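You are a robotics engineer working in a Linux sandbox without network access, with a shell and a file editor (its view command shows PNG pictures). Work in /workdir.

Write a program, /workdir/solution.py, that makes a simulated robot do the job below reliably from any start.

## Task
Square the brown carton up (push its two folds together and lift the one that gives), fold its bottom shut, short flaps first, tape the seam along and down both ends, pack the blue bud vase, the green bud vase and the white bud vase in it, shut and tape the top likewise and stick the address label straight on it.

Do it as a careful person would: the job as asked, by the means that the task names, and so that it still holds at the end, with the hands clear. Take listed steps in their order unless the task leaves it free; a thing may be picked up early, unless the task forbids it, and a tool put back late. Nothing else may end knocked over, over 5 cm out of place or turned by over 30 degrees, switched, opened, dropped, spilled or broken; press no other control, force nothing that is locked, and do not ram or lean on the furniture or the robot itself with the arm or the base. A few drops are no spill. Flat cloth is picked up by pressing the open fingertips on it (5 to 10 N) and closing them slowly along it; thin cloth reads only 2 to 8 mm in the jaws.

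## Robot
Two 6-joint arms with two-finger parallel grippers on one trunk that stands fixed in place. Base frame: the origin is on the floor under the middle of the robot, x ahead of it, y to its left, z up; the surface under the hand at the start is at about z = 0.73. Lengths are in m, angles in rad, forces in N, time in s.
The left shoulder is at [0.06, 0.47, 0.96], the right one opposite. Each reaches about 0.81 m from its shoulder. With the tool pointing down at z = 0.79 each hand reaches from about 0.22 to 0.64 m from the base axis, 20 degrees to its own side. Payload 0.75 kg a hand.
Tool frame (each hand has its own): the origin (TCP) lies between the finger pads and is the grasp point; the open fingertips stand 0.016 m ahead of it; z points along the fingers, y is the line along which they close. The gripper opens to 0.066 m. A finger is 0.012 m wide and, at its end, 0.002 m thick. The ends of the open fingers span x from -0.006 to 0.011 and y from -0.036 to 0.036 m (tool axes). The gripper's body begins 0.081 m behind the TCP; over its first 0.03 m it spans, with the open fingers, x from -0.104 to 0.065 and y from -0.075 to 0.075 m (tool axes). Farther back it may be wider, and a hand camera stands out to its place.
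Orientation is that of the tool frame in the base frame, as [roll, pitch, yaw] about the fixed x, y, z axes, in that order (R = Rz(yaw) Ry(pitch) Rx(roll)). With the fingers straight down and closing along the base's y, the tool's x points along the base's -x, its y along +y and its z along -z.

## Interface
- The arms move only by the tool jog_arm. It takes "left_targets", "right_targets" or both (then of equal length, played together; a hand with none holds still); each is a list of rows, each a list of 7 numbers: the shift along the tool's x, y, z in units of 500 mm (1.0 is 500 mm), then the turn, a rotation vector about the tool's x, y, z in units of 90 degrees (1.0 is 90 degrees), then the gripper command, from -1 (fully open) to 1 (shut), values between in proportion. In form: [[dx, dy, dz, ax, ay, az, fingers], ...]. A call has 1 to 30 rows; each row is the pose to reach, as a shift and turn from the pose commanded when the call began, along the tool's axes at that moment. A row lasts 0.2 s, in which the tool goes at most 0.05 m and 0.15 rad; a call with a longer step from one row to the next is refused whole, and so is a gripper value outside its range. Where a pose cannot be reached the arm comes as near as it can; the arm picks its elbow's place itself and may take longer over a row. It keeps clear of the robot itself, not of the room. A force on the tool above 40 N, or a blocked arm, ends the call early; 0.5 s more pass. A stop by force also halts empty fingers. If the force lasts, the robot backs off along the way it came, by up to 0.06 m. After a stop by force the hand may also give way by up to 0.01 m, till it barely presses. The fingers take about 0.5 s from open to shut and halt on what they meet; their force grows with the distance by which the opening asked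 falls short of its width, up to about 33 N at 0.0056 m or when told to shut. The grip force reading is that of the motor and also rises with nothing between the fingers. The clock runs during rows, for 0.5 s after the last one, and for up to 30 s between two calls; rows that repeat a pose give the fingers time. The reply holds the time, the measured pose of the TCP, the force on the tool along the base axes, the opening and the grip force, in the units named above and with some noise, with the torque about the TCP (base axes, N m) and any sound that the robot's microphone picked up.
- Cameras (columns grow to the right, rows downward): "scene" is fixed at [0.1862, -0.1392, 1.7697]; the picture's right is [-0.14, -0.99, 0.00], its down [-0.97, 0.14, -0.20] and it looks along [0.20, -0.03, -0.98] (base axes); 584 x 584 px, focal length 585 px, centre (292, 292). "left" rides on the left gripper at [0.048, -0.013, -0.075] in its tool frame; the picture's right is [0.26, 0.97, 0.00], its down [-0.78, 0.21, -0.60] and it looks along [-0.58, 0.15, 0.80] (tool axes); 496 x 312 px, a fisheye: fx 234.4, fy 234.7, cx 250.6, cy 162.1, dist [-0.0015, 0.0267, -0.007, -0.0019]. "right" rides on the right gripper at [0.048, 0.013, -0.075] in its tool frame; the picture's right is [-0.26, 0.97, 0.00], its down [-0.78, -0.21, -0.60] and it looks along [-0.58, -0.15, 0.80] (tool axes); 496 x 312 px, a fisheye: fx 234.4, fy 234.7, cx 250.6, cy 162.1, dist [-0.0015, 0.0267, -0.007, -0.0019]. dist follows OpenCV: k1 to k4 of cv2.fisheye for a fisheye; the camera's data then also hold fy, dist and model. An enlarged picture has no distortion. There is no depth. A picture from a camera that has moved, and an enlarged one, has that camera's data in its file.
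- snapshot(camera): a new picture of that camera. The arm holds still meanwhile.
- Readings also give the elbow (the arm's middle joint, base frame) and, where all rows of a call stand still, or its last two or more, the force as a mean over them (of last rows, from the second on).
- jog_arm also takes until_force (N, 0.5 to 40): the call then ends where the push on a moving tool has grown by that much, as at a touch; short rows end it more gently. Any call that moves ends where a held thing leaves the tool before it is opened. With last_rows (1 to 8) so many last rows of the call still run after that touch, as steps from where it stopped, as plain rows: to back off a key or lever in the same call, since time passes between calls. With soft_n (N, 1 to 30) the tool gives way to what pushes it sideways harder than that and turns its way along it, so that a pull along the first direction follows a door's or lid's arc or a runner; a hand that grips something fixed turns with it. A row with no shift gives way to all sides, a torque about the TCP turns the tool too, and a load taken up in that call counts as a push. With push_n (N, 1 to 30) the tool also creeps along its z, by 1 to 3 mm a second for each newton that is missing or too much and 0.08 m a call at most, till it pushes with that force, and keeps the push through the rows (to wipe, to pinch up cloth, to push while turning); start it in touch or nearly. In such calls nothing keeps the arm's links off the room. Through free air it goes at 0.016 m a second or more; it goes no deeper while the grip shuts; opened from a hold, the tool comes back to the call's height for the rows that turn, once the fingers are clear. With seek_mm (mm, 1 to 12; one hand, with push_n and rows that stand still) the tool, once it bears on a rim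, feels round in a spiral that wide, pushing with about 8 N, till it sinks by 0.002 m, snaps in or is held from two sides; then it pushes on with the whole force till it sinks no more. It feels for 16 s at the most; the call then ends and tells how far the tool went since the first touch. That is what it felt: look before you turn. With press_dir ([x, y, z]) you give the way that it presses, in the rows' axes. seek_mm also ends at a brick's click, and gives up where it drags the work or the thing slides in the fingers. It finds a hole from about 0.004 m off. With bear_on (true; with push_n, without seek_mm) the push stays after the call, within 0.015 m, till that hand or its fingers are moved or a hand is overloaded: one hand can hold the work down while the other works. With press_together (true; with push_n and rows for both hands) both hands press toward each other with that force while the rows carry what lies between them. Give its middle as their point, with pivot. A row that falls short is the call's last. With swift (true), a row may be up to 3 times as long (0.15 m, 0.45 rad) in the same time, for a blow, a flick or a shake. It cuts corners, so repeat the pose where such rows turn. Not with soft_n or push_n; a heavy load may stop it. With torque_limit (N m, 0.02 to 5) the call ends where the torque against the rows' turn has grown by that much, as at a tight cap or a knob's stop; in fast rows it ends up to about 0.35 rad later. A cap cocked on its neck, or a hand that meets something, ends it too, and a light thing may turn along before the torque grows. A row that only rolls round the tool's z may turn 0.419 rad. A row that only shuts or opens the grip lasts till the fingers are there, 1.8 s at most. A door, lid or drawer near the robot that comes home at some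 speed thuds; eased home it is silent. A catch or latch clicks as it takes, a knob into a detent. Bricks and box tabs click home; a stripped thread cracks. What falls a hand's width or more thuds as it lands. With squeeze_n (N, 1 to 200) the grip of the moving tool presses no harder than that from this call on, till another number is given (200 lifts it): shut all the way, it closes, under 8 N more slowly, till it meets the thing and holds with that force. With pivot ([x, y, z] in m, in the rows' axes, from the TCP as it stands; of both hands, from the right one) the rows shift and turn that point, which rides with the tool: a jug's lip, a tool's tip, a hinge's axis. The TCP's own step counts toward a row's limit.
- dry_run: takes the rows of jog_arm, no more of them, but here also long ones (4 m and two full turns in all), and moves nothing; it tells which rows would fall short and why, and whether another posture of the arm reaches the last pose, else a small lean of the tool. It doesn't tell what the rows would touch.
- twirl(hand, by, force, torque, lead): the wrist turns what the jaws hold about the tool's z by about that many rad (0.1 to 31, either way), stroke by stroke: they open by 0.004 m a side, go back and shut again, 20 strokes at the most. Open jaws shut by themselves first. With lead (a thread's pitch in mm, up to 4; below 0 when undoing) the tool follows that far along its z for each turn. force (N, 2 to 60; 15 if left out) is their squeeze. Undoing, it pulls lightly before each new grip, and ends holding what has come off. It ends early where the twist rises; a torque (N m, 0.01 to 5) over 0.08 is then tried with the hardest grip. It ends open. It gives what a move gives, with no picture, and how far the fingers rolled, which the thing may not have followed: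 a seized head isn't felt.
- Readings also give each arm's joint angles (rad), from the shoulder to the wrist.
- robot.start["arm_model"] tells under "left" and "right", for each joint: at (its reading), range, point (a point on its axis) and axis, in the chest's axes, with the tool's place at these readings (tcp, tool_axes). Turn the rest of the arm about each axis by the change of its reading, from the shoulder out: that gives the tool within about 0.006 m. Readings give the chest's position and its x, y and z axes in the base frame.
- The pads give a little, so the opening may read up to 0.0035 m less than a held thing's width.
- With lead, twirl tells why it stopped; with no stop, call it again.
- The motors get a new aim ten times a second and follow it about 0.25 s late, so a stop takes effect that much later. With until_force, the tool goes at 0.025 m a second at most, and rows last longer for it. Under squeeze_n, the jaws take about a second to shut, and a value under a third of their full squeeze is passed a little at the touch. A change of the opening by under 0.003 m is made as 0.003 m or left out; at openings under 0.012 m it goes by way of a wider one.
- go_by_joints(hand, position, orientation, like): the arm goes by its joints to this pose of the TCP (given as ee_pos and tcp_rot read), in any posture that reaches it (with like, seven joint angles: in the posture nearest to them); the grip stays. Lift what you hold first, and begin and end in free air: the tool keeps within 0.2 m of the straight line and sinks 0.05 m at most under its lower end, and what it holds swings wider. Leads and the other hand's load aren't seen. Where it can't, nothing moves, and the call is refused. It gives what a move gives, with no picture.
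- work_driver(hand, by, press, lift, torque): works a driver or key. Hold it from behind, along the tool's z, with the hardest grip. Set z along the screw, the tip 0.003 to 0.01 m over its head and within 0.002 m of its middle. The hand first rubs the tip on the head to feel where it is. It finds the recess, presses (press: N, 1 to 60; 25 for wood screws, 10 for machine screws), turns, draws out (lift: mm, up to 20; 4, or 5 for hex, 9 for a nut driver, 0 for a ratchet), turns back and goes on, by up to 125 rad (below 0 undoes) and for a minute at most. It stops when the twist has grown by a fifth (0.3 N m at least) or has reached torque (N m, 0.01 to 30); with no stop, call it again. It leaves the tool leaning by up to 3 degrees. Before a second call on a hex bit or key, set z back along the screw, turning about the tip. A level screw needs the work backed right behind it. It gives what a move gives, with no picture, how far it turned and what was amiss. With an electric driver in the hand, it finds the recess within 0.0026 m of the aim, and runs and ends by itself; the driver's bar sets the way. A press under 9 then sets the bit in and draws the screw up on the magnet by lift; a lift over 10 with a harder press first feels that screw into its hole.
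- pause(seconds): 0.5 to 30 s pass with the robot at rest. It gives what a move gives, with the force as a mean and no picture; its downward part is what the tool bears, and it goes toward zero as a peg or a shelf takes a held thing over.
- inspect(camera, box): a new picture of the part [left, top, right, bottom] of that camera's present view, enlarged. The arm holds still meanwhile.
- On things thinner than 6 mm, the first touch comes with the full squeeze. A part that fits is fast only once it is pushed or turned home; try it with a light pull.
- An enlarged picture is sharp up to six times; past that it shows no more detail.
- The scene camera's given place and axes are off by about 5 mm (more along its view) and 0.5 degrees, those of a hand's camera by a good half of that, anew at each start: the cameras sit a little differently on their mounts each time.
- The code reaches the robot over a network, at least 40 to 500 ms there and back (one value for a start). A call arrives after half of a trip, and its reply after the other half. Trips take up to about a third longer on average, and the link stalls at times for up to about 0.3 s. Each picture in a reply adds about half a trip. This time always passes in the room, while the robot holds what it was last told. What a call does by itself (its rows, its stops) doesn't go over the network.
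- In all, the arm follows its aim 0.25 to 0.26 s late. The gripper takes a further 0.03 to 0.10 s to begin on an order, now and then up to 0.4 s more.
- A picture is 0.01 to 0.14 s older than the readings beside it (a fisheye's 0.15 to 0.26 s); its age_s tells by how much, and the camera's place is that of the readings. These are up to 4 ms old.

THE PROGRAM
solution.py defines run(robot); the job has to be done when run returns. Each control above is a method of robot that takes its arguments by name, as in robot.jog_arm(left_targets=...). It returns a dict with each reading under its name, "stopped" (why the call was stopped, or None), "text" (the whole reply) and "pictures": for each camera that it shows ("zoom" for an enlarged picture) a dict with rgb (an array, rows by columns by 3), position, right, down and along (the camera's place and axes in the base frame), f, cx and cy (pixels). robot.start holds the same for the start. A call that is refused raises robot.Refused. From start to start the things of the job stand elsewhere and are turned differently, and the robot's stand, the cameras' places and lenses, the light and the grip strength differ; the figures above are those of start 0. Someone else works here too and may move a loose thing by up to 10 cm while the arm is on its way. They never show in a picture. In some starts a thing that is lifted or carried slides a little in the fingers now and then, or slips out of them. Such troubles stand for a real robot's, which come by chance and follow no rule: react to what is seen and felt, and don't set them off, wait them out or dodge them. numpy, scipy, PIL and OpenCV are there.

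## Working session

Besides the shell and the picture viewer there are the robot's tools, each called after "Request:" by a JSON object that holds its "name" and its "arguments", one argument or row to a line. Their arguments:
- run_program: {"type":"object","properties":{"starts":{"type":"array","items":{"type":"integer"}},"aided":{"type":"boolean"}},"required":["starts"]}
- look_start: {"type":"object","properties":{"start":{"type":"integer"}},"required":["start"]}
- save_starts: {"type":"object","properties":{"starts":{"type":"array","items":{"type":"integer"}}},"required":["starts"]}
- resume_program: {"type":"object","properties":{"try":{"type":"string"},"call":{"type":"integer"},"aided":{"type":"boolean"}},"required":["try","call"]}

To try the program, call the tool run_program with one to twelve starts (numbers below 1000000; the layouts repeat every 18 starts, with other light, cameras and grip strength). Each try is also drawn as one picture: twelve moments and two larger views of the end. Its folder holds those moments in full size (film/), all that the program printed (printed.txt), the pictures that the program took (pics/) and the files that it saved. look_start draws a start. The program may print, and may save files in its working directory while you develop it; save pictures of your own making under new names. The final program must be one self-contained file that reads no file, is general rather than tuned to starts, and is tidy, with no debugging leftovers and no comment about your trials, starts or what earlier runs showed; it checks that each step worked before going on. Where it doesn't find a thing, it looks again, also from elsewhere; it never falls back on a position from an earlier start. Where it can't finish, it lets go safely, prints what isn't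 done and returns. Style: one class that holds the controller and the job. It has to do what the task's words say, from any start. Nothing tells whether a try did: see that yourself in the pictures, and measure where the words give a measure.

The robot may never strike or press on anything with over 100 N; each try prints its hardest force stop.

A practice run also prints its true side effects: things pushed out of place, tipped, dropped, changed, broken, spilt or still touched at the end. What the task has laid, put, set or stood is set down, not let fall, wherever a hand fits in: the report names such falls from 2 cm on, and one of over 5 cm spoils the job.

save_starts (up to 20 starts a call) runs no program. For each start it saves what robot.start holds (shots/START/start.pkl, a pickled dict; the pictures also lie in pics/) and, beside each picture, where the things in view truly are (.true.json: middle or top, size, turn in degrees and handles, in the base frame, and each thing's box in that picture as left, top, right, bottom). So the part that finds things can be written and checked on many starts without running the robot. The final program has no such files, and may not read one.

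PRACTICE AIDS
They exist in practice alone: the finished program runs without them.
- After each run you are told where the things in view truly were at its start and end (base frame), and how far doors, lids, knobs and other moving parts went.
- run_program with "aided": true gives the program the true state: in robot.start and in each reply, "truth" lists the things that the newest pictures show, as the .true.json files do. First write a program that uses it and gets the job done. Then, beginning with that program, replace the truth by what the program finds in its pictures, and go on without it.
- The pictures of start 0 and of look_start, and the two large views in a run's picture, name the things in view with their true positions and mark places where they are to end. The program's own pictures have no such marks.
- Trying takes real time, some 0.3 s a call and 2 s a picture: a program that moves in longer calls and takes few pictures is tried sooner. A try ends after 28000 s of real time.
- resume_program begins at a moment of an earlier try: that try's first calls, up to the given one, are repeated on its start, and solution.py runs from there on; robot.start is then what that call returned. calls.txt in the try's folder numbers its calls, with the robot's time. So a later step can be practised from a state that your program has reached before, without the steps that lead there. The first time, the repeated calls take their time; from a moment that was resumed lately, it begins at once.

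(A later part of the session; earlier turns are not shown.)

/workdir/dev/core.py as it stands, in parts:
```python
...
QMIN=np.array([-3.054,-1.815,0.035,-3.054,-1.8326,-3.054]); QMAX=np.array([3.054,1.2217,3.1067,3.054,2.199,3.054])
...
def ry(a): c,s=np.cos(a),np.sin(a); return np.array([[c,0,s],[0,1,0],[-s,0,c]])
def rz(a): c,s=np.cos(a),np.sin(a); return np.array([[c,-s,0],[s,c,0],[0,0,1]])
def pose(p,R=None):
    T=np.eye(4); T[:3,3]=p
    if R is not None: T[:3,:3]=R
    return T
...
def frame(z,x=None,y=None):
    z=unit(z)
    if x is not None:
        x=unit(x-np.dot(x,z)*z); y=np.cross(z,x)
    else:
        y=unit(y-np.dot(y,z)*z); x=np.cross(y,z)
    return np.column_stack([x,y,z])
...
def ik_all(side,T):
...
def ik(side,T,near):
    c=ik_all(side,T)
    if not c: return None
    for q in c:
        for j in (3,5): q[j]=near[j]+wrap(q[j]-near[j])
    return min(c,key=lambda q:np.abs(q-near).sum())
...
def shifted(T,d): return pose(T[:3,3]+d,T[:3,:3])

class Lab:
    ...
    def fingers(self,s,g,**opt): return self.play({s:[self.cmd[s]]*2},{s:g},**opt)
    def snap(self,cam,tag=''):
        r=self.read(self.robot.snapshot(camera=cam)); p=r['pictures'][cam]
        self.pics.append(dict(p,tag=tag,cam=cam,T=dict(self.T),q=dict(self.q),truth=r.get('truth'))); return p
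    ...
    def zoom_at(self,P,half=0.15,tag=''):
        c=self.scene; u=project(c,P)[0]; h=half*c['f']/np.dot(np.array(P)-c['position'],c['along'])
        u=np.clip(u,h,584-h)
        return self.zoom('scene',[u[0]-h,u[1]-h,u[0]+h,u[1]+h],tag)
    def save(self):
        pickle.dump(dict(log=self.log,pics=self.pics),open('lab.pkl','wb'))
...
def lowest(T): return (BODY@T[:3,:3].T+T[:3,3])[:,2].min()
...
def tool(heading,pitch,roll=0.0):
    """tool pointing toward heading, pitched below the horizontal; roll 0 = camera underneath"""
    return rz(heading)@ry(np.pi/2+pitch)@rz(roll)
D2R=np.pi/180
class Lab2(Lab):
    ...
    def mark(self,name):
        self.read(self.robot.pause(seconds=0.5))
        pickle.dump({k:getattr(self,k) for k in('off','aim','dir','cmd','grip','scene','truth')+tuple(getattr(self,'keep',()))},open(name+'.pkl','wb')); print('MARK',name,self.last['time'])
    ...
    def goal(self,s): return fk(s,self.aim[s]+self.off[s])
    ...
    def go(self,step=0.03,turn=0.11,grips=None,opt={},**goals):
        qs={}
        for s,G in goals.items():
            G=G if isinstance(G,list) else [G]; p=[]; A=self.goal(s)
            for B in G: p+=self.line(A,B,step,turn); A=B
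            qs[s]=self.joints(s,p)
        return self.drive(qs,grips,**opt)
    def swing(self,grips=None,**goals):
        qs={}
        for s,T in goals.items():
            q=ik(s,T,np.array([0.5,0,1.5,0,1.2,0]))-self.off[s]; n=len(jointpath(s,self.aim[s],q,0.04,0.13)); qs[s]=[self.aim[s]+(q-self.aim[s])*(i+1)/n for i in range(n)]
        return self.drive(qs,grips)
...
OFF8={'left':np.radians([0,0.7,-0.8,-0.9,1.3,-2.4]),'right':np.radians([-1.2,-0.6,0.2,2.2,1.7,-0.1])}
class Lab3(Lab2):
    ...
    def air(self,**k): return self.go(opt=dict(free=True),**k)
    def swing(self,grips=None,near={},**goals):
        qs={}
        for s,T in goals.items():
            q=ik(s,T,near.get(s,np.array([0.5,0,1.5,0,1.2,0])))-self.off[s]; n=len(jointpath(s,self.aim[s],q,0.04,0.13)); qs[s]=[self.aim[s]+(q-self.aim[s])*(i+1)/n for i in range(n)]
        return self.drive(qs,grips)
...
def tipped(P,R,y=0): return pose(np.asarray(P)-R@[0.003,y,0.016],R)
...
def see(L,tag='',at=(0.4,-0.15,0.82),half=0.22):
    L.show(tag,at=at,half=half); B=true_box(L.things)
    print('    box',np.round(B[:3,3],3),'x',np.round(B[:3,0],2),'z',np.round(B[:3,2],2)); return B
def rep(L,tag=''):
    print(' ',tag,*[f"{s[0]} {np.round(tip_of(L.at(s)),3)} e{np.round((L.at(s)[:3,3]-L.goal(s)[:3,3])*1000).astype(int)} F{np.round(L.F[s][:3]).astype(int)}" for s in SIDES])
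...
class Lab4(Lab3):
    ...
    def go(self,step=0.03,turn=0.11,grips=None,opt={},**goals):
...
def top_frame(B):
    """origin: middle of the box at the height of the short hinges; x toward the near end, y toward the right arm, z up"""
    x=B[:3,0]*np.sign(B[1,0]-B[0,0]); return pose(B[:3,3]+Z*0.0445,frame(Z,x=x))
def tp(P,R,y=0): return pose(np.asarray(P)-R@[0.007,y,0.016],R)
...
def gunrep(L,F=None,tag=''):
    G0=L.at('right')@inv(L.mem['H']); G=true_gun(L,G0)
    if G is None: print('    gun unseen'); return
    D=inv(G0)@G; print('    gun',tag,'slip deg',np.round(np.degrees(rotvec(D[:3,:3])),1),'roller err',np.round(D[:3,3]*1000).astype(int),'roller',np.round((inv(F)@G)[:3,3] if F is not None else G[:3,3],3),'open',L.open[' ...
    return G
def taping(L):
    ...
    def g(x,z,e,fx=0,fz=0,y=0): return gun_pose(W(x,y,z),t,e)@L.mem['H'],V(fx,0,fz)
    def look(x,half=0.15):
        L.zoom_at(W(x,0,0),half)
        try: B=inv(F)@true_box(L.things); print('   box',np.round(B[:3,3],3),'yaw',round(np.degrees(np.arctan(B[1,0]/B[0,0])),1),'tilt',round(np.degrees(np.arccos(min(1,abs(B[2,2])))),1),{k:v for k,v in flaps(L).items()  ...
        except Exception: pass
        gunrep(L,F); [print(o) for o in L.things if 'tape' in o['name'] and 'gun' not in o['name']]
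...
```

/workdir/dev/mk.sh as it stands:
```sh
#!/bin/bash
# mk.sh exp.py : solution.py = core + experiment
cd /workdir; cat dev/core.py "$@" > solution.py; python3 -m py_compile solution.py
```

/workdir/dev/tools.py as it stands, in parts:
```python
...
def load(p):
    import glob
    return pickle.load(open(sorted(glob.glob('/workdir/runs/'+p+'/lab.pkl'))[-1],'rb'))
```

View /workdir/view/a.png

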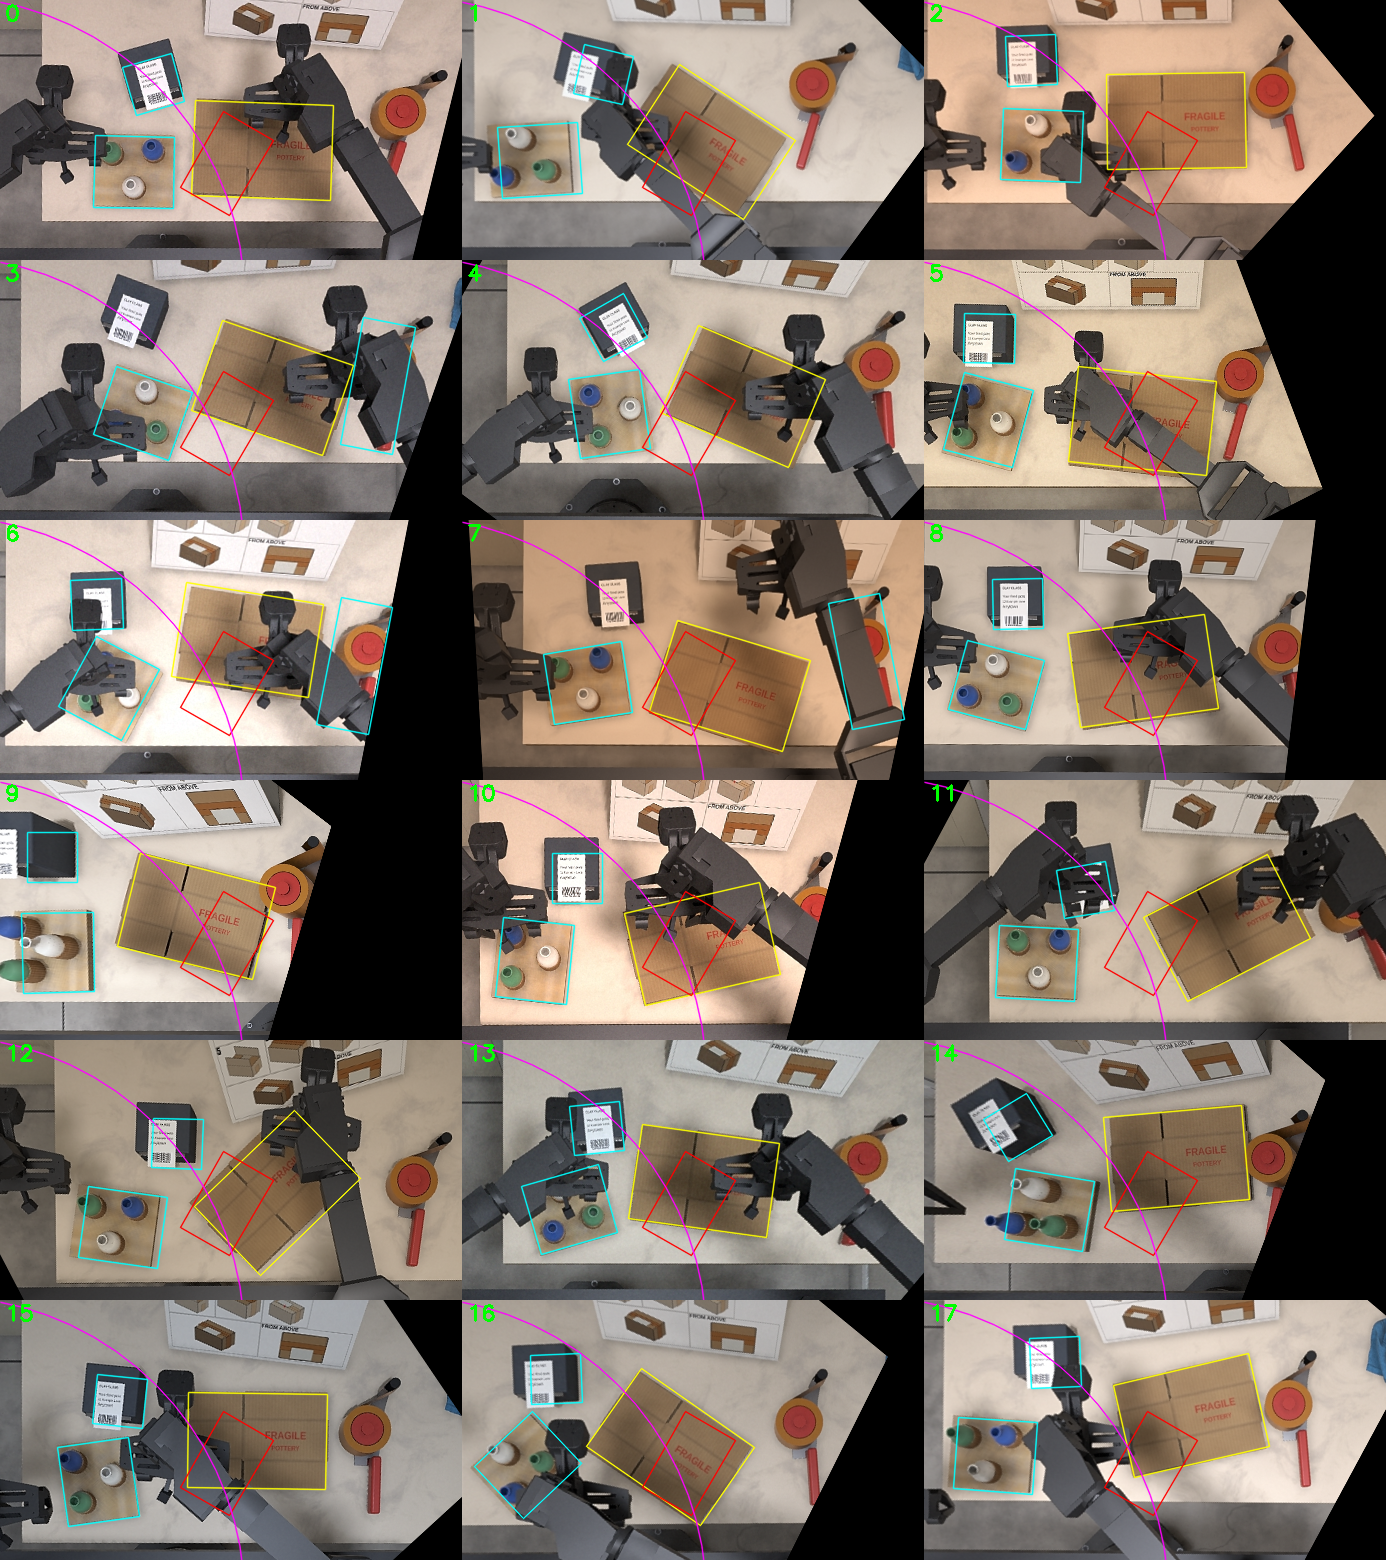

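```bash
cd /workdir; cat >> dev/core.py <<'E'
def tape_run(L,F,W,V,g,look):
    t=F[:3,0]; psi=np.arctan2(t[1],t[0])
    for z in(-0.031,-0.012):
        L.go(right=[g(-0.124,z,108),g(-0.116,z,108),g(-0.1155,z,108,6,-3)],step=0.005); look(-0.1,0.12); L.go(right=g(-0.124,z,108),step=0.01)
    L.go(right=[g(-0.124,0.028,100),g(-0.097,0.028,88),g(-0.097,0.019,85),g(-0.097,0.017,85,0,-5)],step=0.008); look(-0.1,0.12)
    L.go(right=[g(-0.09,0.017,85,4,-5),g(0.0,0.017,80,4,-5)],step=0.008); look(0)
    T=L.goal('left'); RL=tool(psi+130*D2R,38*D2R,0); P=W(0.03,-0.05,0.005)
    L.go(left=[shifted(T,Z*0.01),shifted(T,Z*0.025+V(0.01,0,0)),shifted(T,Z*0.025+V(0.02,-0.07,0)),tp(P+Z*0.02,RL)],grips=dict(left=-0.2)); look(0)
    L.go(left=[tp(P,RL),(tp(P,RL),-Z*14)],step=0.01); rep(L)
    L.go(right=[g(0.095,0.017,55,4,-5)],step=0.008); look(0.05)
    L.go(right=[g(0.1,0.024,50),g(0.122,0.018,40),g(0.122,-0.008,32),g(0.116,-0.008,32),g(0.1155,-0.008,32,-6,-3)],step=0.006); look(0.08,0.1)
    L.go(right=[g(0.1155,-0.04,30,-6,-5)],step=0.005); look(0.08,0.1)
    L.go(right=[g(0.125,-0.04,30),g(0.19,0.04,45)],step=0.012); look(0.08,0.1)
    L.go(left=[tp(P+Z*0.02,RL),tp(P+Z*0.08+V(0,-0.1,0),RL)]); look(0)
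def put_gun(L,F,W,V,g,look):
    t=F[:3,0]; psi=np.arctan2(t[1],t[0]); H=L.mem['H']; G=L.mem['home']; T=G@H; yaw=np.arctan2(G[1,0],G[0,0]); p=T[:3,3]+[0.04,0,0.3]
    L.go(right=[g(0.12,0.06,70,y=0.03),g(-0.05,0.03,90,y=0.14)]+[pose(p,tool(a,90*D2R,np.pi)) for a in np.linspace(psi+np.pi/2,yaw,5)]+[shifted(T,Z*0.12)])
    L.air(right=shifted(T,Z*0.03)); L.snap('right'); gunrep(L,tag='over')
    L.go(right=T,step=0.005); L.snap('right'); gunrep(L,tag='down')
    L.load['right']=None; L.go(right=T); L.fingers('right',-0.6); L.go(right=shifted(T,Z*0.12)); L.snap('right'); print([o for o in L.things if 'gun' in o['name']])
E
cat > dev/e33.py <<'E'
def run(robot):
    L=Lab4(robot,OFF8,'/workdir/runs/047_start8/gun.pkl')
    try:
        a=taping(L); a[-1](-0.1); tape_run(L,*a); L.mark('taped'); put_gun(L,*a); a[-1](0); L.mark('back')
    finally: L.save()
E
dev/mk.sh dev/e33.py
```

```text
(no output)
```

Request:
{"name": "resume_program", "arguments": {
  "try": "047_start8",
  "call": 84,
  "aided": true
}}

```text
start 8: the program ran to its end; ended at 226 s after 38 calls; force stops 0; side effects: none; picture: runs/055_start8/film.png
truly, at the start (base frame, m): brown carton middle [0.401, -0.127, 0.732], turned -82.0 degrees; bud vase middle [0.348, 0.215, 0.777], turned 75.0 degrees; brown carton inside top [0.359, -0.133, 0.798], turned -82.0 degrees; bud vase middle [0.331, 0.12, 0.777], turned 75.0 degrees; bud vase middle [0.42, 0.15, 0.777], turned 75.0 degrees; address label middle [0.538, 0.106, 0.805], turned -89.0 degrees; brown carton left wall middle [0.396, -0.092, 0.738], turned to 2.0 degrees (shut 90.0, open 0.0); brown carton front bottom flap middle [0.321, -0.138, 0.732], turned to 0.0 degrees (shut 90.0, open 0.0); brown carton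 left bottom flap middle [0.319, -0.103, 0.738], turned to 0.0 degrees (shut 90.0, open 0.0); brown carton back wall middle [0.42, -0.255, 0.74], turned to 178.0 degrees (shut 90.0, open 0.0); brown carton back bottom flap middle [0.339, -0.267, 0.74], turned to 0.0 degrees (shut 90.0, open 0.0); brown carton left top flap middle [0.473, -0.081, 0.738], turned to 0.0 degrees (shut 90.0, open 0.0); brown carton front top flap middle [0.482, -0.115, 0.732], turned to 0.0 degrees (shut 90.0, open 0.0); vase board middle [0.377, 0.157, 0.736], turned -105.0 degrees; brown carton back top flap middle [0.5, -0.244, 0.74], turned to 0.0 degrees (shut 90.0, open 0.0); label feeder middle [0.57, 0.106, 0.767], turned -89.0 degrees
truly, at the end (base frame, m): brown carton middle [0.388, -0.254, 0.844], turned -24.0 degrees; bud vase middle [0.348, 0.215, 0.777], turned 75.0 degrees; brown carton inside top [0.415, -0.193, 0.886], turned -24.0 degrees; bud vase middle [0.331, 0.12, 0.777], turned 75.0 degrees; bud vase middle [0.42, 0.15, 0.777], turned 75.0 degrees; address label middle [0.538, 0.106, 0.805], turned -89.0 degrees; red tape gun middle [0.433, -0.518, 0.759], turned 14.0 degrees; brown carton back bottom flap middle [0.432, -0.163, 0.892], turned to 90.3 degrees (shut 90.0, open 0.0); brown carton back wall middle [0.445, -0.133, 0.844], turned to 91.3 degrees (shut 90.0, open 0.0); brown carton left bottom flap middle [0.354, -0.166, 0.888], turned to 90.0 degrees (shut 90.0, open 0.0); brown carton right bottom flap middle [0.479, -0.221, 0.888], turned to 90.0 degrees (shut 90.0, open 0.0); brown carton front bottom flap middle [0.401, -0.224, 0.892], turned to 90.3 degrees (shut 90.0, open 0.0); brown carton left wall middle [0.324, -0.151, 0.844], turned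 to 88.7 degrees (shut 90.0, open 0.0); brown carton back top flap middle [0.444, -0.137, 0.763], turned to 7.1 degrees (shut 90.0, open 0.0); brown carton right wall middle [0.509, -0.236, 0.844], turned to 88.7 degrees (shut 90.0, open 0.0); brown carton left top flap middle [0.324, -0.152, 0.766], turned to -0.0 degrees (shut 90.0, open 0.0)
truly, parts that move: brown carton left wall turns from 90 (shut) to 0 (open) degrees: 2 at the start, 2 to 88.7 on the way, 88.7 at the end; brown carton front bottom flap turns from 90 (shut) to 0 (open) degrees: 0 at the start, 0 to 90.4 on the way, 90.3 at the end; brown carton left bottom flap turns from 90 (shut) to 0 (open) degrees: 0 at the start, 0 to 90 on the way, 90 at the end; brown carton back wall turns from 90 (shut) to 0 (open) degrees: 178 at the start, 91.3 to 178 on the way, 91.3 at the end; brown carton back bottom flap turns from 90 (shut) to 0 (open) degrees: 0 at the start, 0 to 90.4 on the way, 90.3 at the end; brown carton left top flap turns from 90 (shut) to 0 (open) degrees: 0 at the start, 0 to 0 on the way, -0 at the end; brown carton front top flap turns from 90 (shut) to 0 (open) degrees: 0 at the start, -0.1 to 0 on the way, -0 at the end; brown carton back top flap turns from 90 (shut) to 0 (open) degrees: 0 at the start, 0 to 7.1 on the way, 7.1 at the end
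.4 {'fbf': 90.4, 'bbf': 90.4}    gun  slip deg [0.5 0.7 0.5] roller err [ 1 -1 -3] roller [-0.098 -0.002  0.017] open 0.0219 Fr [16.  3.  7.] e [-0. -2.  1.]
   >> ['heard: rip, rip, rip']
   box [ 0.    -0.    -0.045] yaw 0.2 tilt 0.4 {'fbf': 90.4, 'bbf': 90.4}    gun  slip deg [-0.3  0.5  0.7] roller err [ 1  0 -1] roller [0.007 0.002 0.017] open 0.0219 Fr [14.  5.  6.] e [-7.  2.  1.]
   box [-0.    -0.    -0.044] yaw 0.1 tilt 0.2 {'bbf': 90.3, 'fbf': 90.4}    gun  slip deg [0.4 0.5 0.3] roller err [ 0 -1 -1] roller [0.009 0.002 0.017] open 0.0219 Fr [11.  4.  4.] e [-8.  2.  0.]
   l [ 0.412 -0.134  0.895] e[ 0  2 -1] F[ 6 -6 18] r [ 0.414 -0.172  1.083] e[-8  2  0] F[9 4 4]
   >> ['heard: rip, rip, rip']
   box [-0.    -0.002 -0.045] yaw 0.2 tilt 0.5 {'bbf': 90.3, 'fbf': 90.4}    gun  slip deg [0.9 0.2 0.5] roller err [ 1 -1  2] roller [ 0.095 -0.004  0.017] open 0.0219 Fr [2. 2. 7.] e [-4.  6. -2.]
   >> ['heard: rip']
   box [ 0.    -0.002 -0.045] yaw 0.2 tilt 0.5 {'bbf': 90.4, 'fbf': 90.3}    gun  slip deg [ 0.6  0.6 -0.9] roller err [ 0 -7  2] roller [ 0.116  0.004 -0.014] open 0.0219 Fr [-6. 15. -9.] e [ 3. -3.  1.]
   >> ['heard: rip']
   box [ 0.    -0.002 -0.045] yaw 0.3 tilt 0.6 {'bbf': 90.3, 'fbf': 90.3}    gun  slip deg [ 1.2  0.8 -0.8] roller err [ 1 -6  1] roller [ 0.115  0.007 -0.056] open 0.0221 Fr [-3.  5.  3.] e [ 4. -4. -8.]
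   >> ['heard: snap']
   box [ 0.    -0.002 -0.045] yaw 0.3 tilt 0.6 {'bbf': 90.3, 'fbf': 90.3}    gun  slip deg [ 0.6  0.6 -1.6] roller err [ 0 -7  2] roller [ 0.193 -0.002  0.041] open 0.0221 Fr [ -0.  -0. -13.] e [2. 1. 6.]
   box [-0.     0.002 -0.044] yaw 0.2 tilt 0.1 {'bbf': 90.3, 'fbf': 90.3}    gun  slip deg [ 0.3  0.7 -1.4] roller err [ 1 -7  2] roller [ 0.194 -0.003  0.042] open 0.0221 Fr [ -1.   2. -12.] e [2. 1. 8.]
MARK taped 202.1
    gun over slip deg [-3.8  9.3  1.7] roller err [  7   0 -25] roller [ 0.577 -0.528  0.766] open 0.0219 Fr [ 2. -1.  3.] e [-1.  3.  1.]
    gun down slip deg [-0.8  0.1  1.2] roller err [ 5 -1  1] roller [ 0.58  -0.532  0.761] open 0.0219 Fr [-6.  3.  8.] e [ 3.  0. -0.]
[{'name': 'red tape gun', 'centre': [0.433, -0.518, 0.759], 'size': [0.307, 0.125, 0.058], 'yaw': 14.0, 'tilt': 0, 'foot_top_z': [0.73, 0.788], 'handles': [[0.346, -0.557, 0.759]]}]
   box [-0.     0.002 -0.044] yaw 0.2 tilt 0.1 {'bbf': 90.3, 'fbf': 90.3}    gun  slip deg [0.7 0.9 5.7] roller err [   5    9 -128] roller [-0.294  0.24  -0.129] open 0.0529 Fr [-0.  2. -7.] e [ 5. -5.  4.]
MARK back 226.2
```

```bash
cd /workdir; sed -n 1,8p dev/core.py | cut -c1-400; sed -n '31,57p;143,164p' dev/core.py; tail -2 runs/055_start8/calls.txt; cat > dev/an12.py <<'E'
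import sys; sys.path.insert(0,'/workdir/dev')
from core import *
def path(c,psi,sgn,ys,b0,b1,mid):
    R0=rz(psi); out=[]
    for f in np.linspace(0,1,25):
        R=R0@ry(sgn*f*np.pi); n=R[:,1]; b=np.interp(f,[0,0.5,1],[b0,mid,-b1])*D2R
        z=-n*np.cos(b)-R[:,2]*np.sin(b); h=np.interp(f,[0,0.2,0.8,1],[0.82,0.885,0.885,0.805])
        out.append(tipped(np.r_[c,h]+n*0.0685,frame(z,y=ys*R[:,0])))
    return out
for c,psi in(((0.417,-0.192),156),((0.38,-0.21),150),((0.40,-0.21),140)):
  for sgn in(1,-1):
    for ys in(1,-1):
      for mid in(-25,0,25):
        P=path(c,psi*D2R,sgn,ys,40,40,mid); best=None
        for q0 in ik_all('right',P[0]):
            Q=[q0]
            for T in P[1:]:
                q=ik('right',T,Q[-1])
                if q is None: break
                Q.append(q)
            if len(Q)<len(P): continue
            Q=np.array(Q); m=min((Q-QMIN).min(),(QMAX-Q).min()); j=np.abs(np.diff(Q,axis=0)).max()
            if m>0 and j<0.6: print(c,psi,'sgn',sgn,'ys',ys,'camdown0',P[0][2,0]<0,'mid',mid,'margin %.2f'%m,'jump %.2f'%j,'low %.3f'%min(lowest(T) for T in P),np.round(Q.min(0),1),np.round(Q.max(0),1))
E
python3 dev/an12.py
```

```text
import numpy as np, cv2, pickle, os
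from scipy.spatial.transform import Rotation as Rot
np.set_printoptions(precision=4, suppress=True, linewidth=200)
SIDES=('left','right')
SIGN={'left':-1.0,'right':1.0}
SHOULDER={'left':np.array([0.06,0.47,0.96]),'right':np.array([0.06,-0.47,0.96])}
UPPER,BEND,FORE,HAND=0.30594,0.1962,0.3,0.1997
QMIN=np.array([-3.054,-1.815,0.035,-3.054,-1.8326,-3.054]); QMAX=np.array([3.054,1.2217,3.1067,3.054,2.199,3.054])
def chain(side,q):
    s=SIGN[side]; R1=rz(s*q[0]); P0=SHOULDER[side]
    E=P0+R1@ry(q[1]+BEND)@[0,0,UPPER]
    R3=R1@ry(q[1]+q[2]); W=E+R3[:,2]*FORE
    R4=R3@rz(s*q[3]); R=R4@ry(q[4])@rz(s*q[5])
    axes=[s*R1[:,2],R1[:,1],R1[:,1],s*R3[:,2],R4[:,1],s*R[:,2]]
    return pose(W+R[:,2]*HAND,R),[P0,P0,E,W,W,W],axes
def fk(side,q): return chain(side,q)[0]
def jac(side,q):
    T,P,A=chain(side,q)
    return np.array([np.r_[np.cross(a,T[:3,3]-p),a] for p,a in zip(P,A)]).T
def ik_all(side,T):
    s=SIGN[side]; W=T[:3,3]-HAND*T[:3,2]-SHOULDER[side]
    h=np.arctan2(W[1],W[0]); r=np.hypot(W[0],W[1]); d=np.hypot(r,W[2])
    c=(d*d-UPPER**2-FORE**2)/(2*UPPER*FORE)
    if abs(c)>1: return []
    e=np.arccos(c)
    q2=np.arctan2(r,W[2])-np.arctan2(FORE*np.sin(e),UPPER+FORE*np.cos(e))-BEND; q3=e+BEND
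    M=(rz(h)@ry(q2+q3)).T@T[:3,:3]
    b=np.arccos(np.clip(M[2,2],-1,1)); a=np.arctan2(M[1,2],M[0,2]); g=np.arctan2(M[2,1],-M[2,0])
    return [np.array([s*h,q2,q3,s*a,b,s*g]),np.array([s*h,q2,q3,s*wrap(a+np.pi),-b,s*wrap(g+np.pi)])]
def ik(side,T,near):
    c=ik_all(side,T)
    if not c: return None
    for q in c:
        for j in (3,5): q[j]=near[j]+wrap(q[j]-near[j])
    return min(c,key=lambda q:np.abs(q-near).sum())
BODY=np.array([[x,y,z] for x in(-0.104,0.065) for y in(-0.04,0.04) for z in(-0.07,-0.13)]+[[x,y,-0.085] for x in(-0.04,0.04) for y in(-0.075,0.075)]+[[0,y,0.016] for y in(-0.036,0.036)])
def lowest(T): return (BODY@T[:3,:3].T+T[:3,3])[:,2].min()
def ok(s,T,near,m=0.1):
    q=ik(s,T,near)
    return None if q is None or (q<QMIN+m).any() or (q>QMAX-m).any() else q
def jointpath(s,q0,q1,step=0.03,turn=0.12):
    n=1
    while True:
        P=[fk(s,q0+(q1-q0)*i/n) for i in range(n+1)]
        g=np.array([gap(a,b) for a,b in zip(P,P[1:])])
        if g[:,0].max()<=step and g[:,1].max()<=turn: return P[1:]
        n+=1
FRICTION=np.array([0.0025,0.018,0.008,0.0035,0.004,0.0035])
def sag(s,q):
    T,P,A=chain(s,q); g=np.array([0,0,-1.0])
    tq=lambda j,c: np.dot(A[j],np.cross(c,g))
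    u,f,h=P[2]-P[1],P[4]-P[2],T[:3,2]*HAND
    return np.array([0,tq(1,-0.068*u-0.034*f-0.035*h),tq(2,-0.02*f-0.008*h),tq(3,-0.055*h),tq(4,-0.04*h),0])
def tool(heading,pitch,roll=0.0):
    """tool pointing toward heading, pitched below the horizontal; roll 0 = camera underneath"""
    return rz(heading)@ry(np.pi/2+pitch)@rz(roll)
D2R=np.pi/180
121 225.1 s inspect
122 226.2 s pause
(0.417, -0.192) 156 sgn 1 ys 1 camdown0 True mid -25 margin 0.24 jump 0.31 low 0.778 [-0.   0.3  2.1 -1.8 -1.6 -2.7] [ 0.2  0.6  2.6 -0.9 -0.7  0.6]
(0.417, -0.192) 156 sgn 1 ys 1 camdown0 True mid 0 margin 0.31 jump 0.27 low 0.778 [ 0.   0.2  2.3 -1.5 -1.5 -2.7] [ 0.3  0.6  2.6 -0.7 -0.7  0.6]
(0.417, -0.192) 156 sgn 1 ys 1 camdown0 True mid 25 margin 0.13 jump 0.23 low 0.778 [ 0.   0.1  2.4 -1.4 -1.7 -2.7] [ 0.5  0.6  2.7 -0.2 -0.6  0.6]
(0.417, -0.192) 156 sgn 1 ys -1 camdown0 False mid -25 margin 0.41 jump 0.31 low 0.787 [-0.   0.3  2.1  1.4  0.7 -2.6] [0.2 0.7 2.6 2.3 1.6 0.5]
(0.417, -0.192) 156 sgn 1 ys -1 camdown0 False mid 0 margin 0.41 jump 0.26 low 0.793 [ 0.   0.2  2.3  1.6  0.7 -2.6] [0.3 0.6 2.6 2.4 1.5 0.5]
(0.417, -0.192) 156 sgn 1 ys -1 camdown0 False mid 25 margin 0.16 jump 0.22 low 0.793 [ 0.   0.1  2.4  1.7  0.6 -2.6] [0.4 0.6 2.7 2.9 1.7 0.5]
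(0.417, -0.192) 156 sgn -1 ys 1 camdown0 True mid -25 margin 0.16 jump 0.21 low 0.778 [ 0.   0.1  2.4  1.7  0.7 -2.6] [0.4 0.6 2.7 2.9 1.7 0.5]
(0.417, -0.192) 156 sgn -1 ys 1 camdown0 True mid 0 margin 0.47 jump 0.24 low 0.778 [ 0.   0.2  2.3  1.6  0.7 -2.6] [0.3 0.6 2.6 2.4 1.5 0.5]
(0.417, -0.192) 156 sgn -1 ys 1 camdown0 True mid 25 margin 0.49 jump 0.28 low 0.778 [-0.   0.3  2.1  1.4  0.7 -2.6] [0.2 0.7 2.6 2.3 1.6 0.5]
(0.417, -0.192) 156 sgn -1 ys -1 camdown0 False mid -25 margin 0.13 jump 0.21 low 0.787 [ 0.   0.1  2.4 -1.4 -1.7 -2.6] [ 0.5  0.6  2.7 -0.2 -0.6  0.5]
(0.417, -0.192) 156 sgn -1 ys -1 camdown0 False mid 0 margin 0.31 jump 0.25 low 0.793 [ 0.   0.2  2.3 -1.6 -1.5 -2.6] [ 0.3  0.6  2.6 -0.7 -0.7  0.5]
(0.417, -0.192) 156 sgn -1 ys -1 camdown0 False mid 25 margin 0.24 jump 0.29 low 0.793 [-0.   0.3  2.1 -1.8 -1.6 -2.6] [ 0.2  0.6  2.6 -0.8 -0.7  0.5]
(0.38, -0.21) 150 sgn 1 ys 1 camdown0 True mid -25 margin 0.17 jump 0.29 low 0.778 [-0.1  0.2  2.4 -1.7 -1.7 -2.9] [ 0.3  0.6  2.8 -0.6 -0.7  0.4]
(0.38, -0.21) 150 sgn 1 ys 1 camdown0 True mid 0 margin 0.17 jump 0.25 low 0.778 [-0.   0.1  2.6 -1.4 -1.7 -2.9] [ 0.4  0.6  2.8 -0.4 -0.7  0.4]
(0.38, -0.21) 150 sgn 1 ys -1 camdown0 False mid -25 margin 0.20 jump 0.29 low 0.787 [-0.1  0.2  2.4  1.5  0.7 -2.9] [0.3 0.6 2.8 2.5 1.6 0.3]
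(0.38, -0.21) 150 sgn 1 ys -1 camdown0 False mid 0 margin 0.20 jump 0.25 low 0.793 [-0.   0.1  2.5  1.7  0.7 -2.9] [0.4 0.6 2.8 2.7 1.6 0.3]
(0.38, -0.21) 150 sgn -1 ys 1 camdown0 True mid 0 margin 0.27 jump 0.22 low 0.778 [-0.   0.1  2.5  1.7  0.7 -2.8] [0.4 0.6 2.8 2.7 1.6 0.3]
(0.38, -0.21) 150 sgn -1 ys 1 camdown0 True mid 25 margin 0.29 jump 0.28 low 0.778 [-0.1  0.2  2.4  1.5  0.7 -2.8] [0.3 0.6 2.8 2.5 1.6 0.3]
(0.38, -0.21) 150 sgn -1 ys -1 camdown0 False mid 0 margin 0.18 jump 0.23 low 0.793 [-0.   0.1  2.6 -1.4 -1.7 -2.8] [ 0.4  0.6  2.8 -0.4 -0.7  0.3]
(0.38, -0.21) 150 sgn -1 ys -1 camdown0 False mid 25 margin 0.18 jump 0.27 low 0.793 [-0.1  0.2  2.4 -1.7 -1.7 -2.8] [ 0.3  0.6  2.8 -0.6 -0.7  0.3]
(0.4, -0.21) 140 sgn 1 ys 1 camdown0 True mid -25 margin 0.08 jump 0.29 low 0.778 [-0.   0.1  2.5 -1.4 -1.7 -3. ] [ 0.5  0.6  2.8 -0.2 -0.6  0.3]
(0.4, -0.21) 140 sgn 1 ys 1 camdown0 True mid 0 margin 0.08 jump 0.27 low 0.778 [ 0.1  0.1  2.6 -1.1 -1.7 -3. ] [ 0.6  0.6  2.8  0.  -0.6  0.3]
(0.4, -0.21) 140 sgn 1 ys -1 camdown0 False mid -25 margin 0.10 jump 0.30 low 0.787 [-0.   0.1  2.5  1.7  0.6 -3. ] [0.5 0.6 2.8 2.9 1.7 0.2]
(0.4, -0.21) 140 sgn -1 ys 1 camdown0 True mid 25 margin 0.14 jump 0.30 low 0.778 [-0.   0.1  2.5  1.7  0.6 -2.9] [0.5 0.6 2.8 2.9 1.7 0.2]
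(0.4, -0.21) 140 sgn -1 ys -1 camdown0 False mid 0 margin 0.10 jump 0.23 low 0.793 [ 0.1  0.1  2.6 -1.1 -1.7 -2.9] [ 0.6  0.6  2.8  0.  -0.6  0.2]
(0.4, -0.21) 140 sgn -1 ys -1 camdown0 False mid 25 margin 0.11 jump 0.29 low 0.793 [-0.   0.1  2.5 -1.4 -1.7 -2.9] [ 0.5  0.6  2.8 -0.2 -0.6  0.2]
```

```bash
cd /workdir; cat >> dev/core.py <<'E'
def flip2(L,N=8):
    F=top_frame(see(L)); R0=F[:3,:3]; n=R0[:,1]; c=F[:3,3].copy(); psi=np.arctan2(R0[1,0],R0[0,0])
    RL=tool(psi+118*D2R,40*D2R,0)
    def both(f,h,o=0,force=0):
        R=R0@ry(f*np.pi); b=np.interp(f,[0,0.5,1],[40,-20,-40])*D2R; p=np.r_[c[:2],h]
        Rr=frame(-n*np.cos(b)-R[:,2]*np.sin(b),y=-R[:,0])
        return (tp(p-n*(0.0685+o),RL),n*force),(tipped(p+n*(0.0685+o+0.002),Rr),-n*force)
    def go(steps,**k): P=[both(*a) for a in steps]; return L.go(left=[p[0] for p in P],right=[p[1] for p in P],**k)
    l,r=both(0,0.82,0.04)
    L.swing(left=shifted(l[0],Z*0.05),right=shifted(r[0],Z*0.1),grips=dict(left=1,right=-1),near=dict(right=np.array([0.1,0.5,2.4,2,1,-2.6])))
    l,r=both(0,0.82,0.012); L.air(left=l[0],right=r[0]); rep(L); print(L.q['right'])
    go([(0,0.82,0),(0,0.82,0,N)],step=0.004); rep(L); see(L)
    go([(0,0.85,0,N),(0.08,0.882,0,N)],step=0.012); rep(L); see(L)
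    go([(f,0.885,0,N) for f in np.linspace(0.1,0.5,8)],step=0.012); rep(L); see(L)
    go([(f,0.885,0,N) for f in np.linspace(0.5,0.9,8)]+[(1,0.83,0,N)],step=0.012); rep(L); see(L)
    go([(1,0.803,0,N)],step=0.006); rep(L); see(L)
    go([(1,0.803,0,0),(1,0.803,0.03,0),(1,0.88,0.06)],step=0.008); rep(L); see(L)
E
sed -n '/^def true_box/,/^def on_flap/p' dev/core.py; cat > dev/e34.py <<'E'
def run(robot):
    L=Lab4(robot,OFF8,'/workdir/runs/055_start8/back.pkl')
    try:
        flip2(L); L.mark('upright'); L.zoom_at([0.37,0.16,0.78],0.1); L.zoom_at([0.54,0.106,0.8],0.09)
    finally: L.save()
E
dev/mk.sh dev/e34.py
```

```text
def true_box(things):
    """box frame: x long axis (toward the right wall), z toward the top flaps"""
    A,B=[],[]
    side={'left':(-0.10175,0,0.0445),'right':(0.10175,0,0.0445),'front':(0,0.06675,0.048),'back':(0,-0.06675,0.048)}
    for t in things:
        w=t['name'].split()
        if w[:2]!=['brown','carton'] or w[-1]=='inside': continue
        x,y,h=side['front' if len(w)==2 else w[2]]
        if w[-1]=='flap': A.append([x,y,h if w[3]=='top' else -h]); B.append(t['pivot'])
        else: A.append([x,y,0]); B.append(t['centre'])
    A,B=np.array(A),np.array(B); R=Rot.align_vectors(B-B.mean(0),A-A.mean(0))[0].as_matrix()
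    return pose(B.mean(0)-R@A.mean(0),R)
def tipped(P,R,y=0): return pose(np.asarray(P)-R@[0.003,y,0.016],R)
def tip_of(T,y=0): return T[:3,3]+T[:3,:3]@[0.003,y,0.016]
def see(L,tag='',at=(0.4,-0.15,0.82),half=0.22):
    L.show(tag,at=at,half=half); B=true_box(L.things)
    print('    box',np.round(B[:3,3],3),'x',np.round(B[:3,0],2),'z',np.round(B[:3,2],2)); return B
def rep(L,tag=''):
    print(' ',tag,*[f"{s[0]} {np.round(tip_of(L.at(s)),3)} e{np.round((L.at(s)[:3,3]-L.goal(s)[:3,3])*1000).astype(int)} F{np.round(L.F[s][:3]).astype(int)}" for s in SIDES])
Z=np.array([0,0,1.0])
def flaps(L):
    return {''.join(w[0] for w in t['name'].split()[2:]):t['now'] for t in L.things if 'now' in t}
HINGE={'left':(np.array([-1.0,0,0]),0.10175,0.0445),'right':(np.array([1.0,0,0]),0.10175,0.0445),'front':(np.array([0,1.0,0]),0.06675,0.048),'back':(np.array([0,-1.0,0]),0.06675,0.048)}
def on_flap(B,wall,ang,rho,along=0.0,out=0.00175):
```

Request:
{"name": "resume_program", "arguments": {
  "try": "055_start8",
  "call": 122,
  "aided": true
}}

```text
start 8: the program crashed; ended at 236 s after 3 calls; force stops 0; side effects: none; picture: runs/056_start8/film.png
truly, at the start (base frame, m): brown carton middle [0.401, -0.127, 0.732], turned -82.0 degrees; bud vase middle [0.348, 0.215, 0.777], turned 75.0 degrees; brown carton inside top [0.359, -0.133, 0.798], turned -82.0 degrees; bud vase middle [0.331, 0.12, 0.777], turned 75.0 degrees; bud vase middle [0.42, 0.15, 0.777], turned 75.0 degrees; address label middle [0.538, 0.106, 0.805], turned -89.0 degrees; brown carton left wall middle [0.396, -0.092, 0.738], turned to 2.0 degrees (shut 90.0, open 0.0); brown carton front bottom flap middle [0.321, -0.138, 0.732], turned to 0.0 degrees (shut 90.0, open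 0.0); brown carton left bottom flap middle [0.319, -0.103, 0.738], turned to 0.0 degrees (shut 90.0, open 0.0); brown carton back wall middle [0.42, -0.255, 0.74], turned to 178.0 degrees (shut 90.0, open 0.0); brown carton back bottom flap middle [0.339, -0.267, 0.74], turned to 0.0 degrees (shut 90.0, open 0.0); brown carton left top flap middle [0.473, -0.081, 0.738], turned to 0.0 degrees (shut 90.0, open 0.0); brown carton front top flap middle [0.482, -0.115, 0.732], turned to 0.0 degrees (shut 90.0, open 0.0); vase board middle [0.377, 0.157, 0.736], turned -105.0 degrees; brown carton back top flap middle [0.5, -0.244, 0.74], turned to 0.0 degrees (shut 90.0, open 0.0); label feeder middle [0.57, 0.106, 0.767], turned -89.0 degrees
truly, at the end (base frame, m): brown carton middle [0.388, -0.254, 0.844], turned -24.0 degrees; bud vase middle [0.348, 0.215, 0.777], turned 75.0 degrees; brown carton inside top [0.415, -0.193, 0.886], turned -24.0 degrees; bud vase middle [0.331, 0.12, 0.777], turned 75.0 degrees; bud vase middle [0.42, 0.15, 0.777], turned 75.0 degrees; address label middle [0.538, 0.106, 0.805], turned -89.0 degrees; brown carton back wall middle [0.445, -0.133, 0.844], turned to 91.3 degrees (shut 90.0, open 0.0); brown carton back bottom flap middle [0.432, -0.163, 0.892], turned to 90.3 degrees (shut 90.0, open 0.0); brown carton right bottom flap middle [0.479, -0.221, 0.888], turned to 90.0 degrees (shut 90.0, open 0.0); brown carton left bottom flap middle [0.354, -0.166, 0.888], turned to 90.0 degrees (shut 90.0, open 0.0); brown carton front bottom flap middle [0.401, -0.224, 0.892], turned to 90.3 degrees (shut 90.0, open 0.0); brown carton left wall middle [0.324, -0.151, 0.844], turned to 88.7 degrees (shut 90.0, open 0.0); brown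 carton right wall middle [0.509, -0.236, 0.844], turned to 88.7 degrees (shut 90.0, open 0.0); brown carton front top flap middle [0.387, -0.254, 0.763], turned to -0.0 degrees (shut 90.0, open 0.0); brown carton left top flap middle [0.324, -0.152, 0.766], turned to -0.0 degrees (shut 90.0, open 0.0); brown carton right top flap middle [0.509, -0.236, 0.766], turned to -0.0 degrees (shut 90.0, open 0.0)
truly, parts that move: brown carton left wall turns from 90 (shut) to 0 (open) degrees: 2 at the start, 2 to 88.7 on the way, 88.7 at the end; brown carton front bottom flap turns from 90 (shut) to 0 (open) degrees: 0 at the start, 0 to 90.4 on the way, 90.3 at the end; brown carton left bottom flap turns from 90 (shut) to 0 (open) degrees: 0 at the start, 0 to 90 on the way, 90 at the end; brown carton back wall turns from 90 (shut) to 0 (open) degrees: 178 at the start, 91.3 to 178 on the way, 91.3 at the end; brown carton back bottom flap turns from 90 (shut) to 0 (open) degrees: 0 at the start, 0 to 90.4 on the way, 90.3 at the end; brown carton left top flap turns from 90 (shut) to 0 (open) degrees: 0 at the start, 0 to 0 on the way, -0 at the end; brown carton front top flap turns from 90 (shut) to 0 (open) degrees: 0 at the start, 0 to 0 on the way, -0 at the end; brown carton back top flap turns from 90 (shut) to 0 (open) degrees: 0 at the start, 0 to 0 on the way, 0 at the end
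[226.1] : brown carton [0.388, -0.254, 0.844] yaw -24.0 tilt 90; bbf=90.3 bw=91.3 fbf=90.3 lbf=90 ltf=-0 lw=88.7 rbf=90 rw=88.7 red tape gun [0.432, -0.52, 0.759] yaw 14.0 tilt 0;
    box [ 0.416 -0.194  0.844] x [ 0.91 -0.42 -0.  ] z [-0. -0. -1.]
   >> ['right hand out of reach, approached as far as the arm can: row 10 (row 10: joint 6 at its end (1 is at the shoulder); short by 0.003 m and 0.087 rad)']
Traceback (most recent call last):
  File "solution.py", line 457, in run
    flip2(L); L.mark('upright'); L.zoom_at([0.37,0.16,0.78],0.1); L.zoom_at([0.54,0.106,0.8],0.09)
    ~~~~~^^^
  File "solution.py", line 447, in flip2
    l,r=both(0,0.82,0.012); L.air(left=l[0],right=r[0]); rep(L); print(L.q['right'])
                            ~~~~~^^^^^^^^^^^^^^^^^^^^^^
  File "solution.py", line 254, in air
    def air(self,**k): return self.go(opt=dict(free=True),**k)
                              ~~~~~~~^^^^^^^^^^^^^^^^^^^^^^^^^
  File "solution.py", line 309, in go
    qs[s]=self.joints(s,p); Fs[s]=f
          ~~~~~~~~~~~^^^^^
  File "solution.py", line 182, in joints
    if n is None or (n-self.off[s]<QMIN).any() or (n-self.off[s]>QMAX).any(): raise RuntimeError(f'{s} cannot reach {T[:3,3]} {n}')
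                                                                              ^^^^^^^^^^^^^^^^^^^^^^^^^^^^^^^^^^^^^^^^^^^^^^^^^^^^^
RuntimeError: right cannot reach [ 0.3672 -0.3005  0.903 ] [ 0.1251 -0.0239  2.4686  1.4154  0.7182 -5.3081]
```

```bash
cd /workdir; sed -i 's/np.array(\[0.1,0.5,2.4,2,1,-2.6\])/np.array([0.1,0.5,2.4,2,1,0.5])/' dev/core.py; dev/mk.sh dev/e34.py
```

```text
(no output)
```

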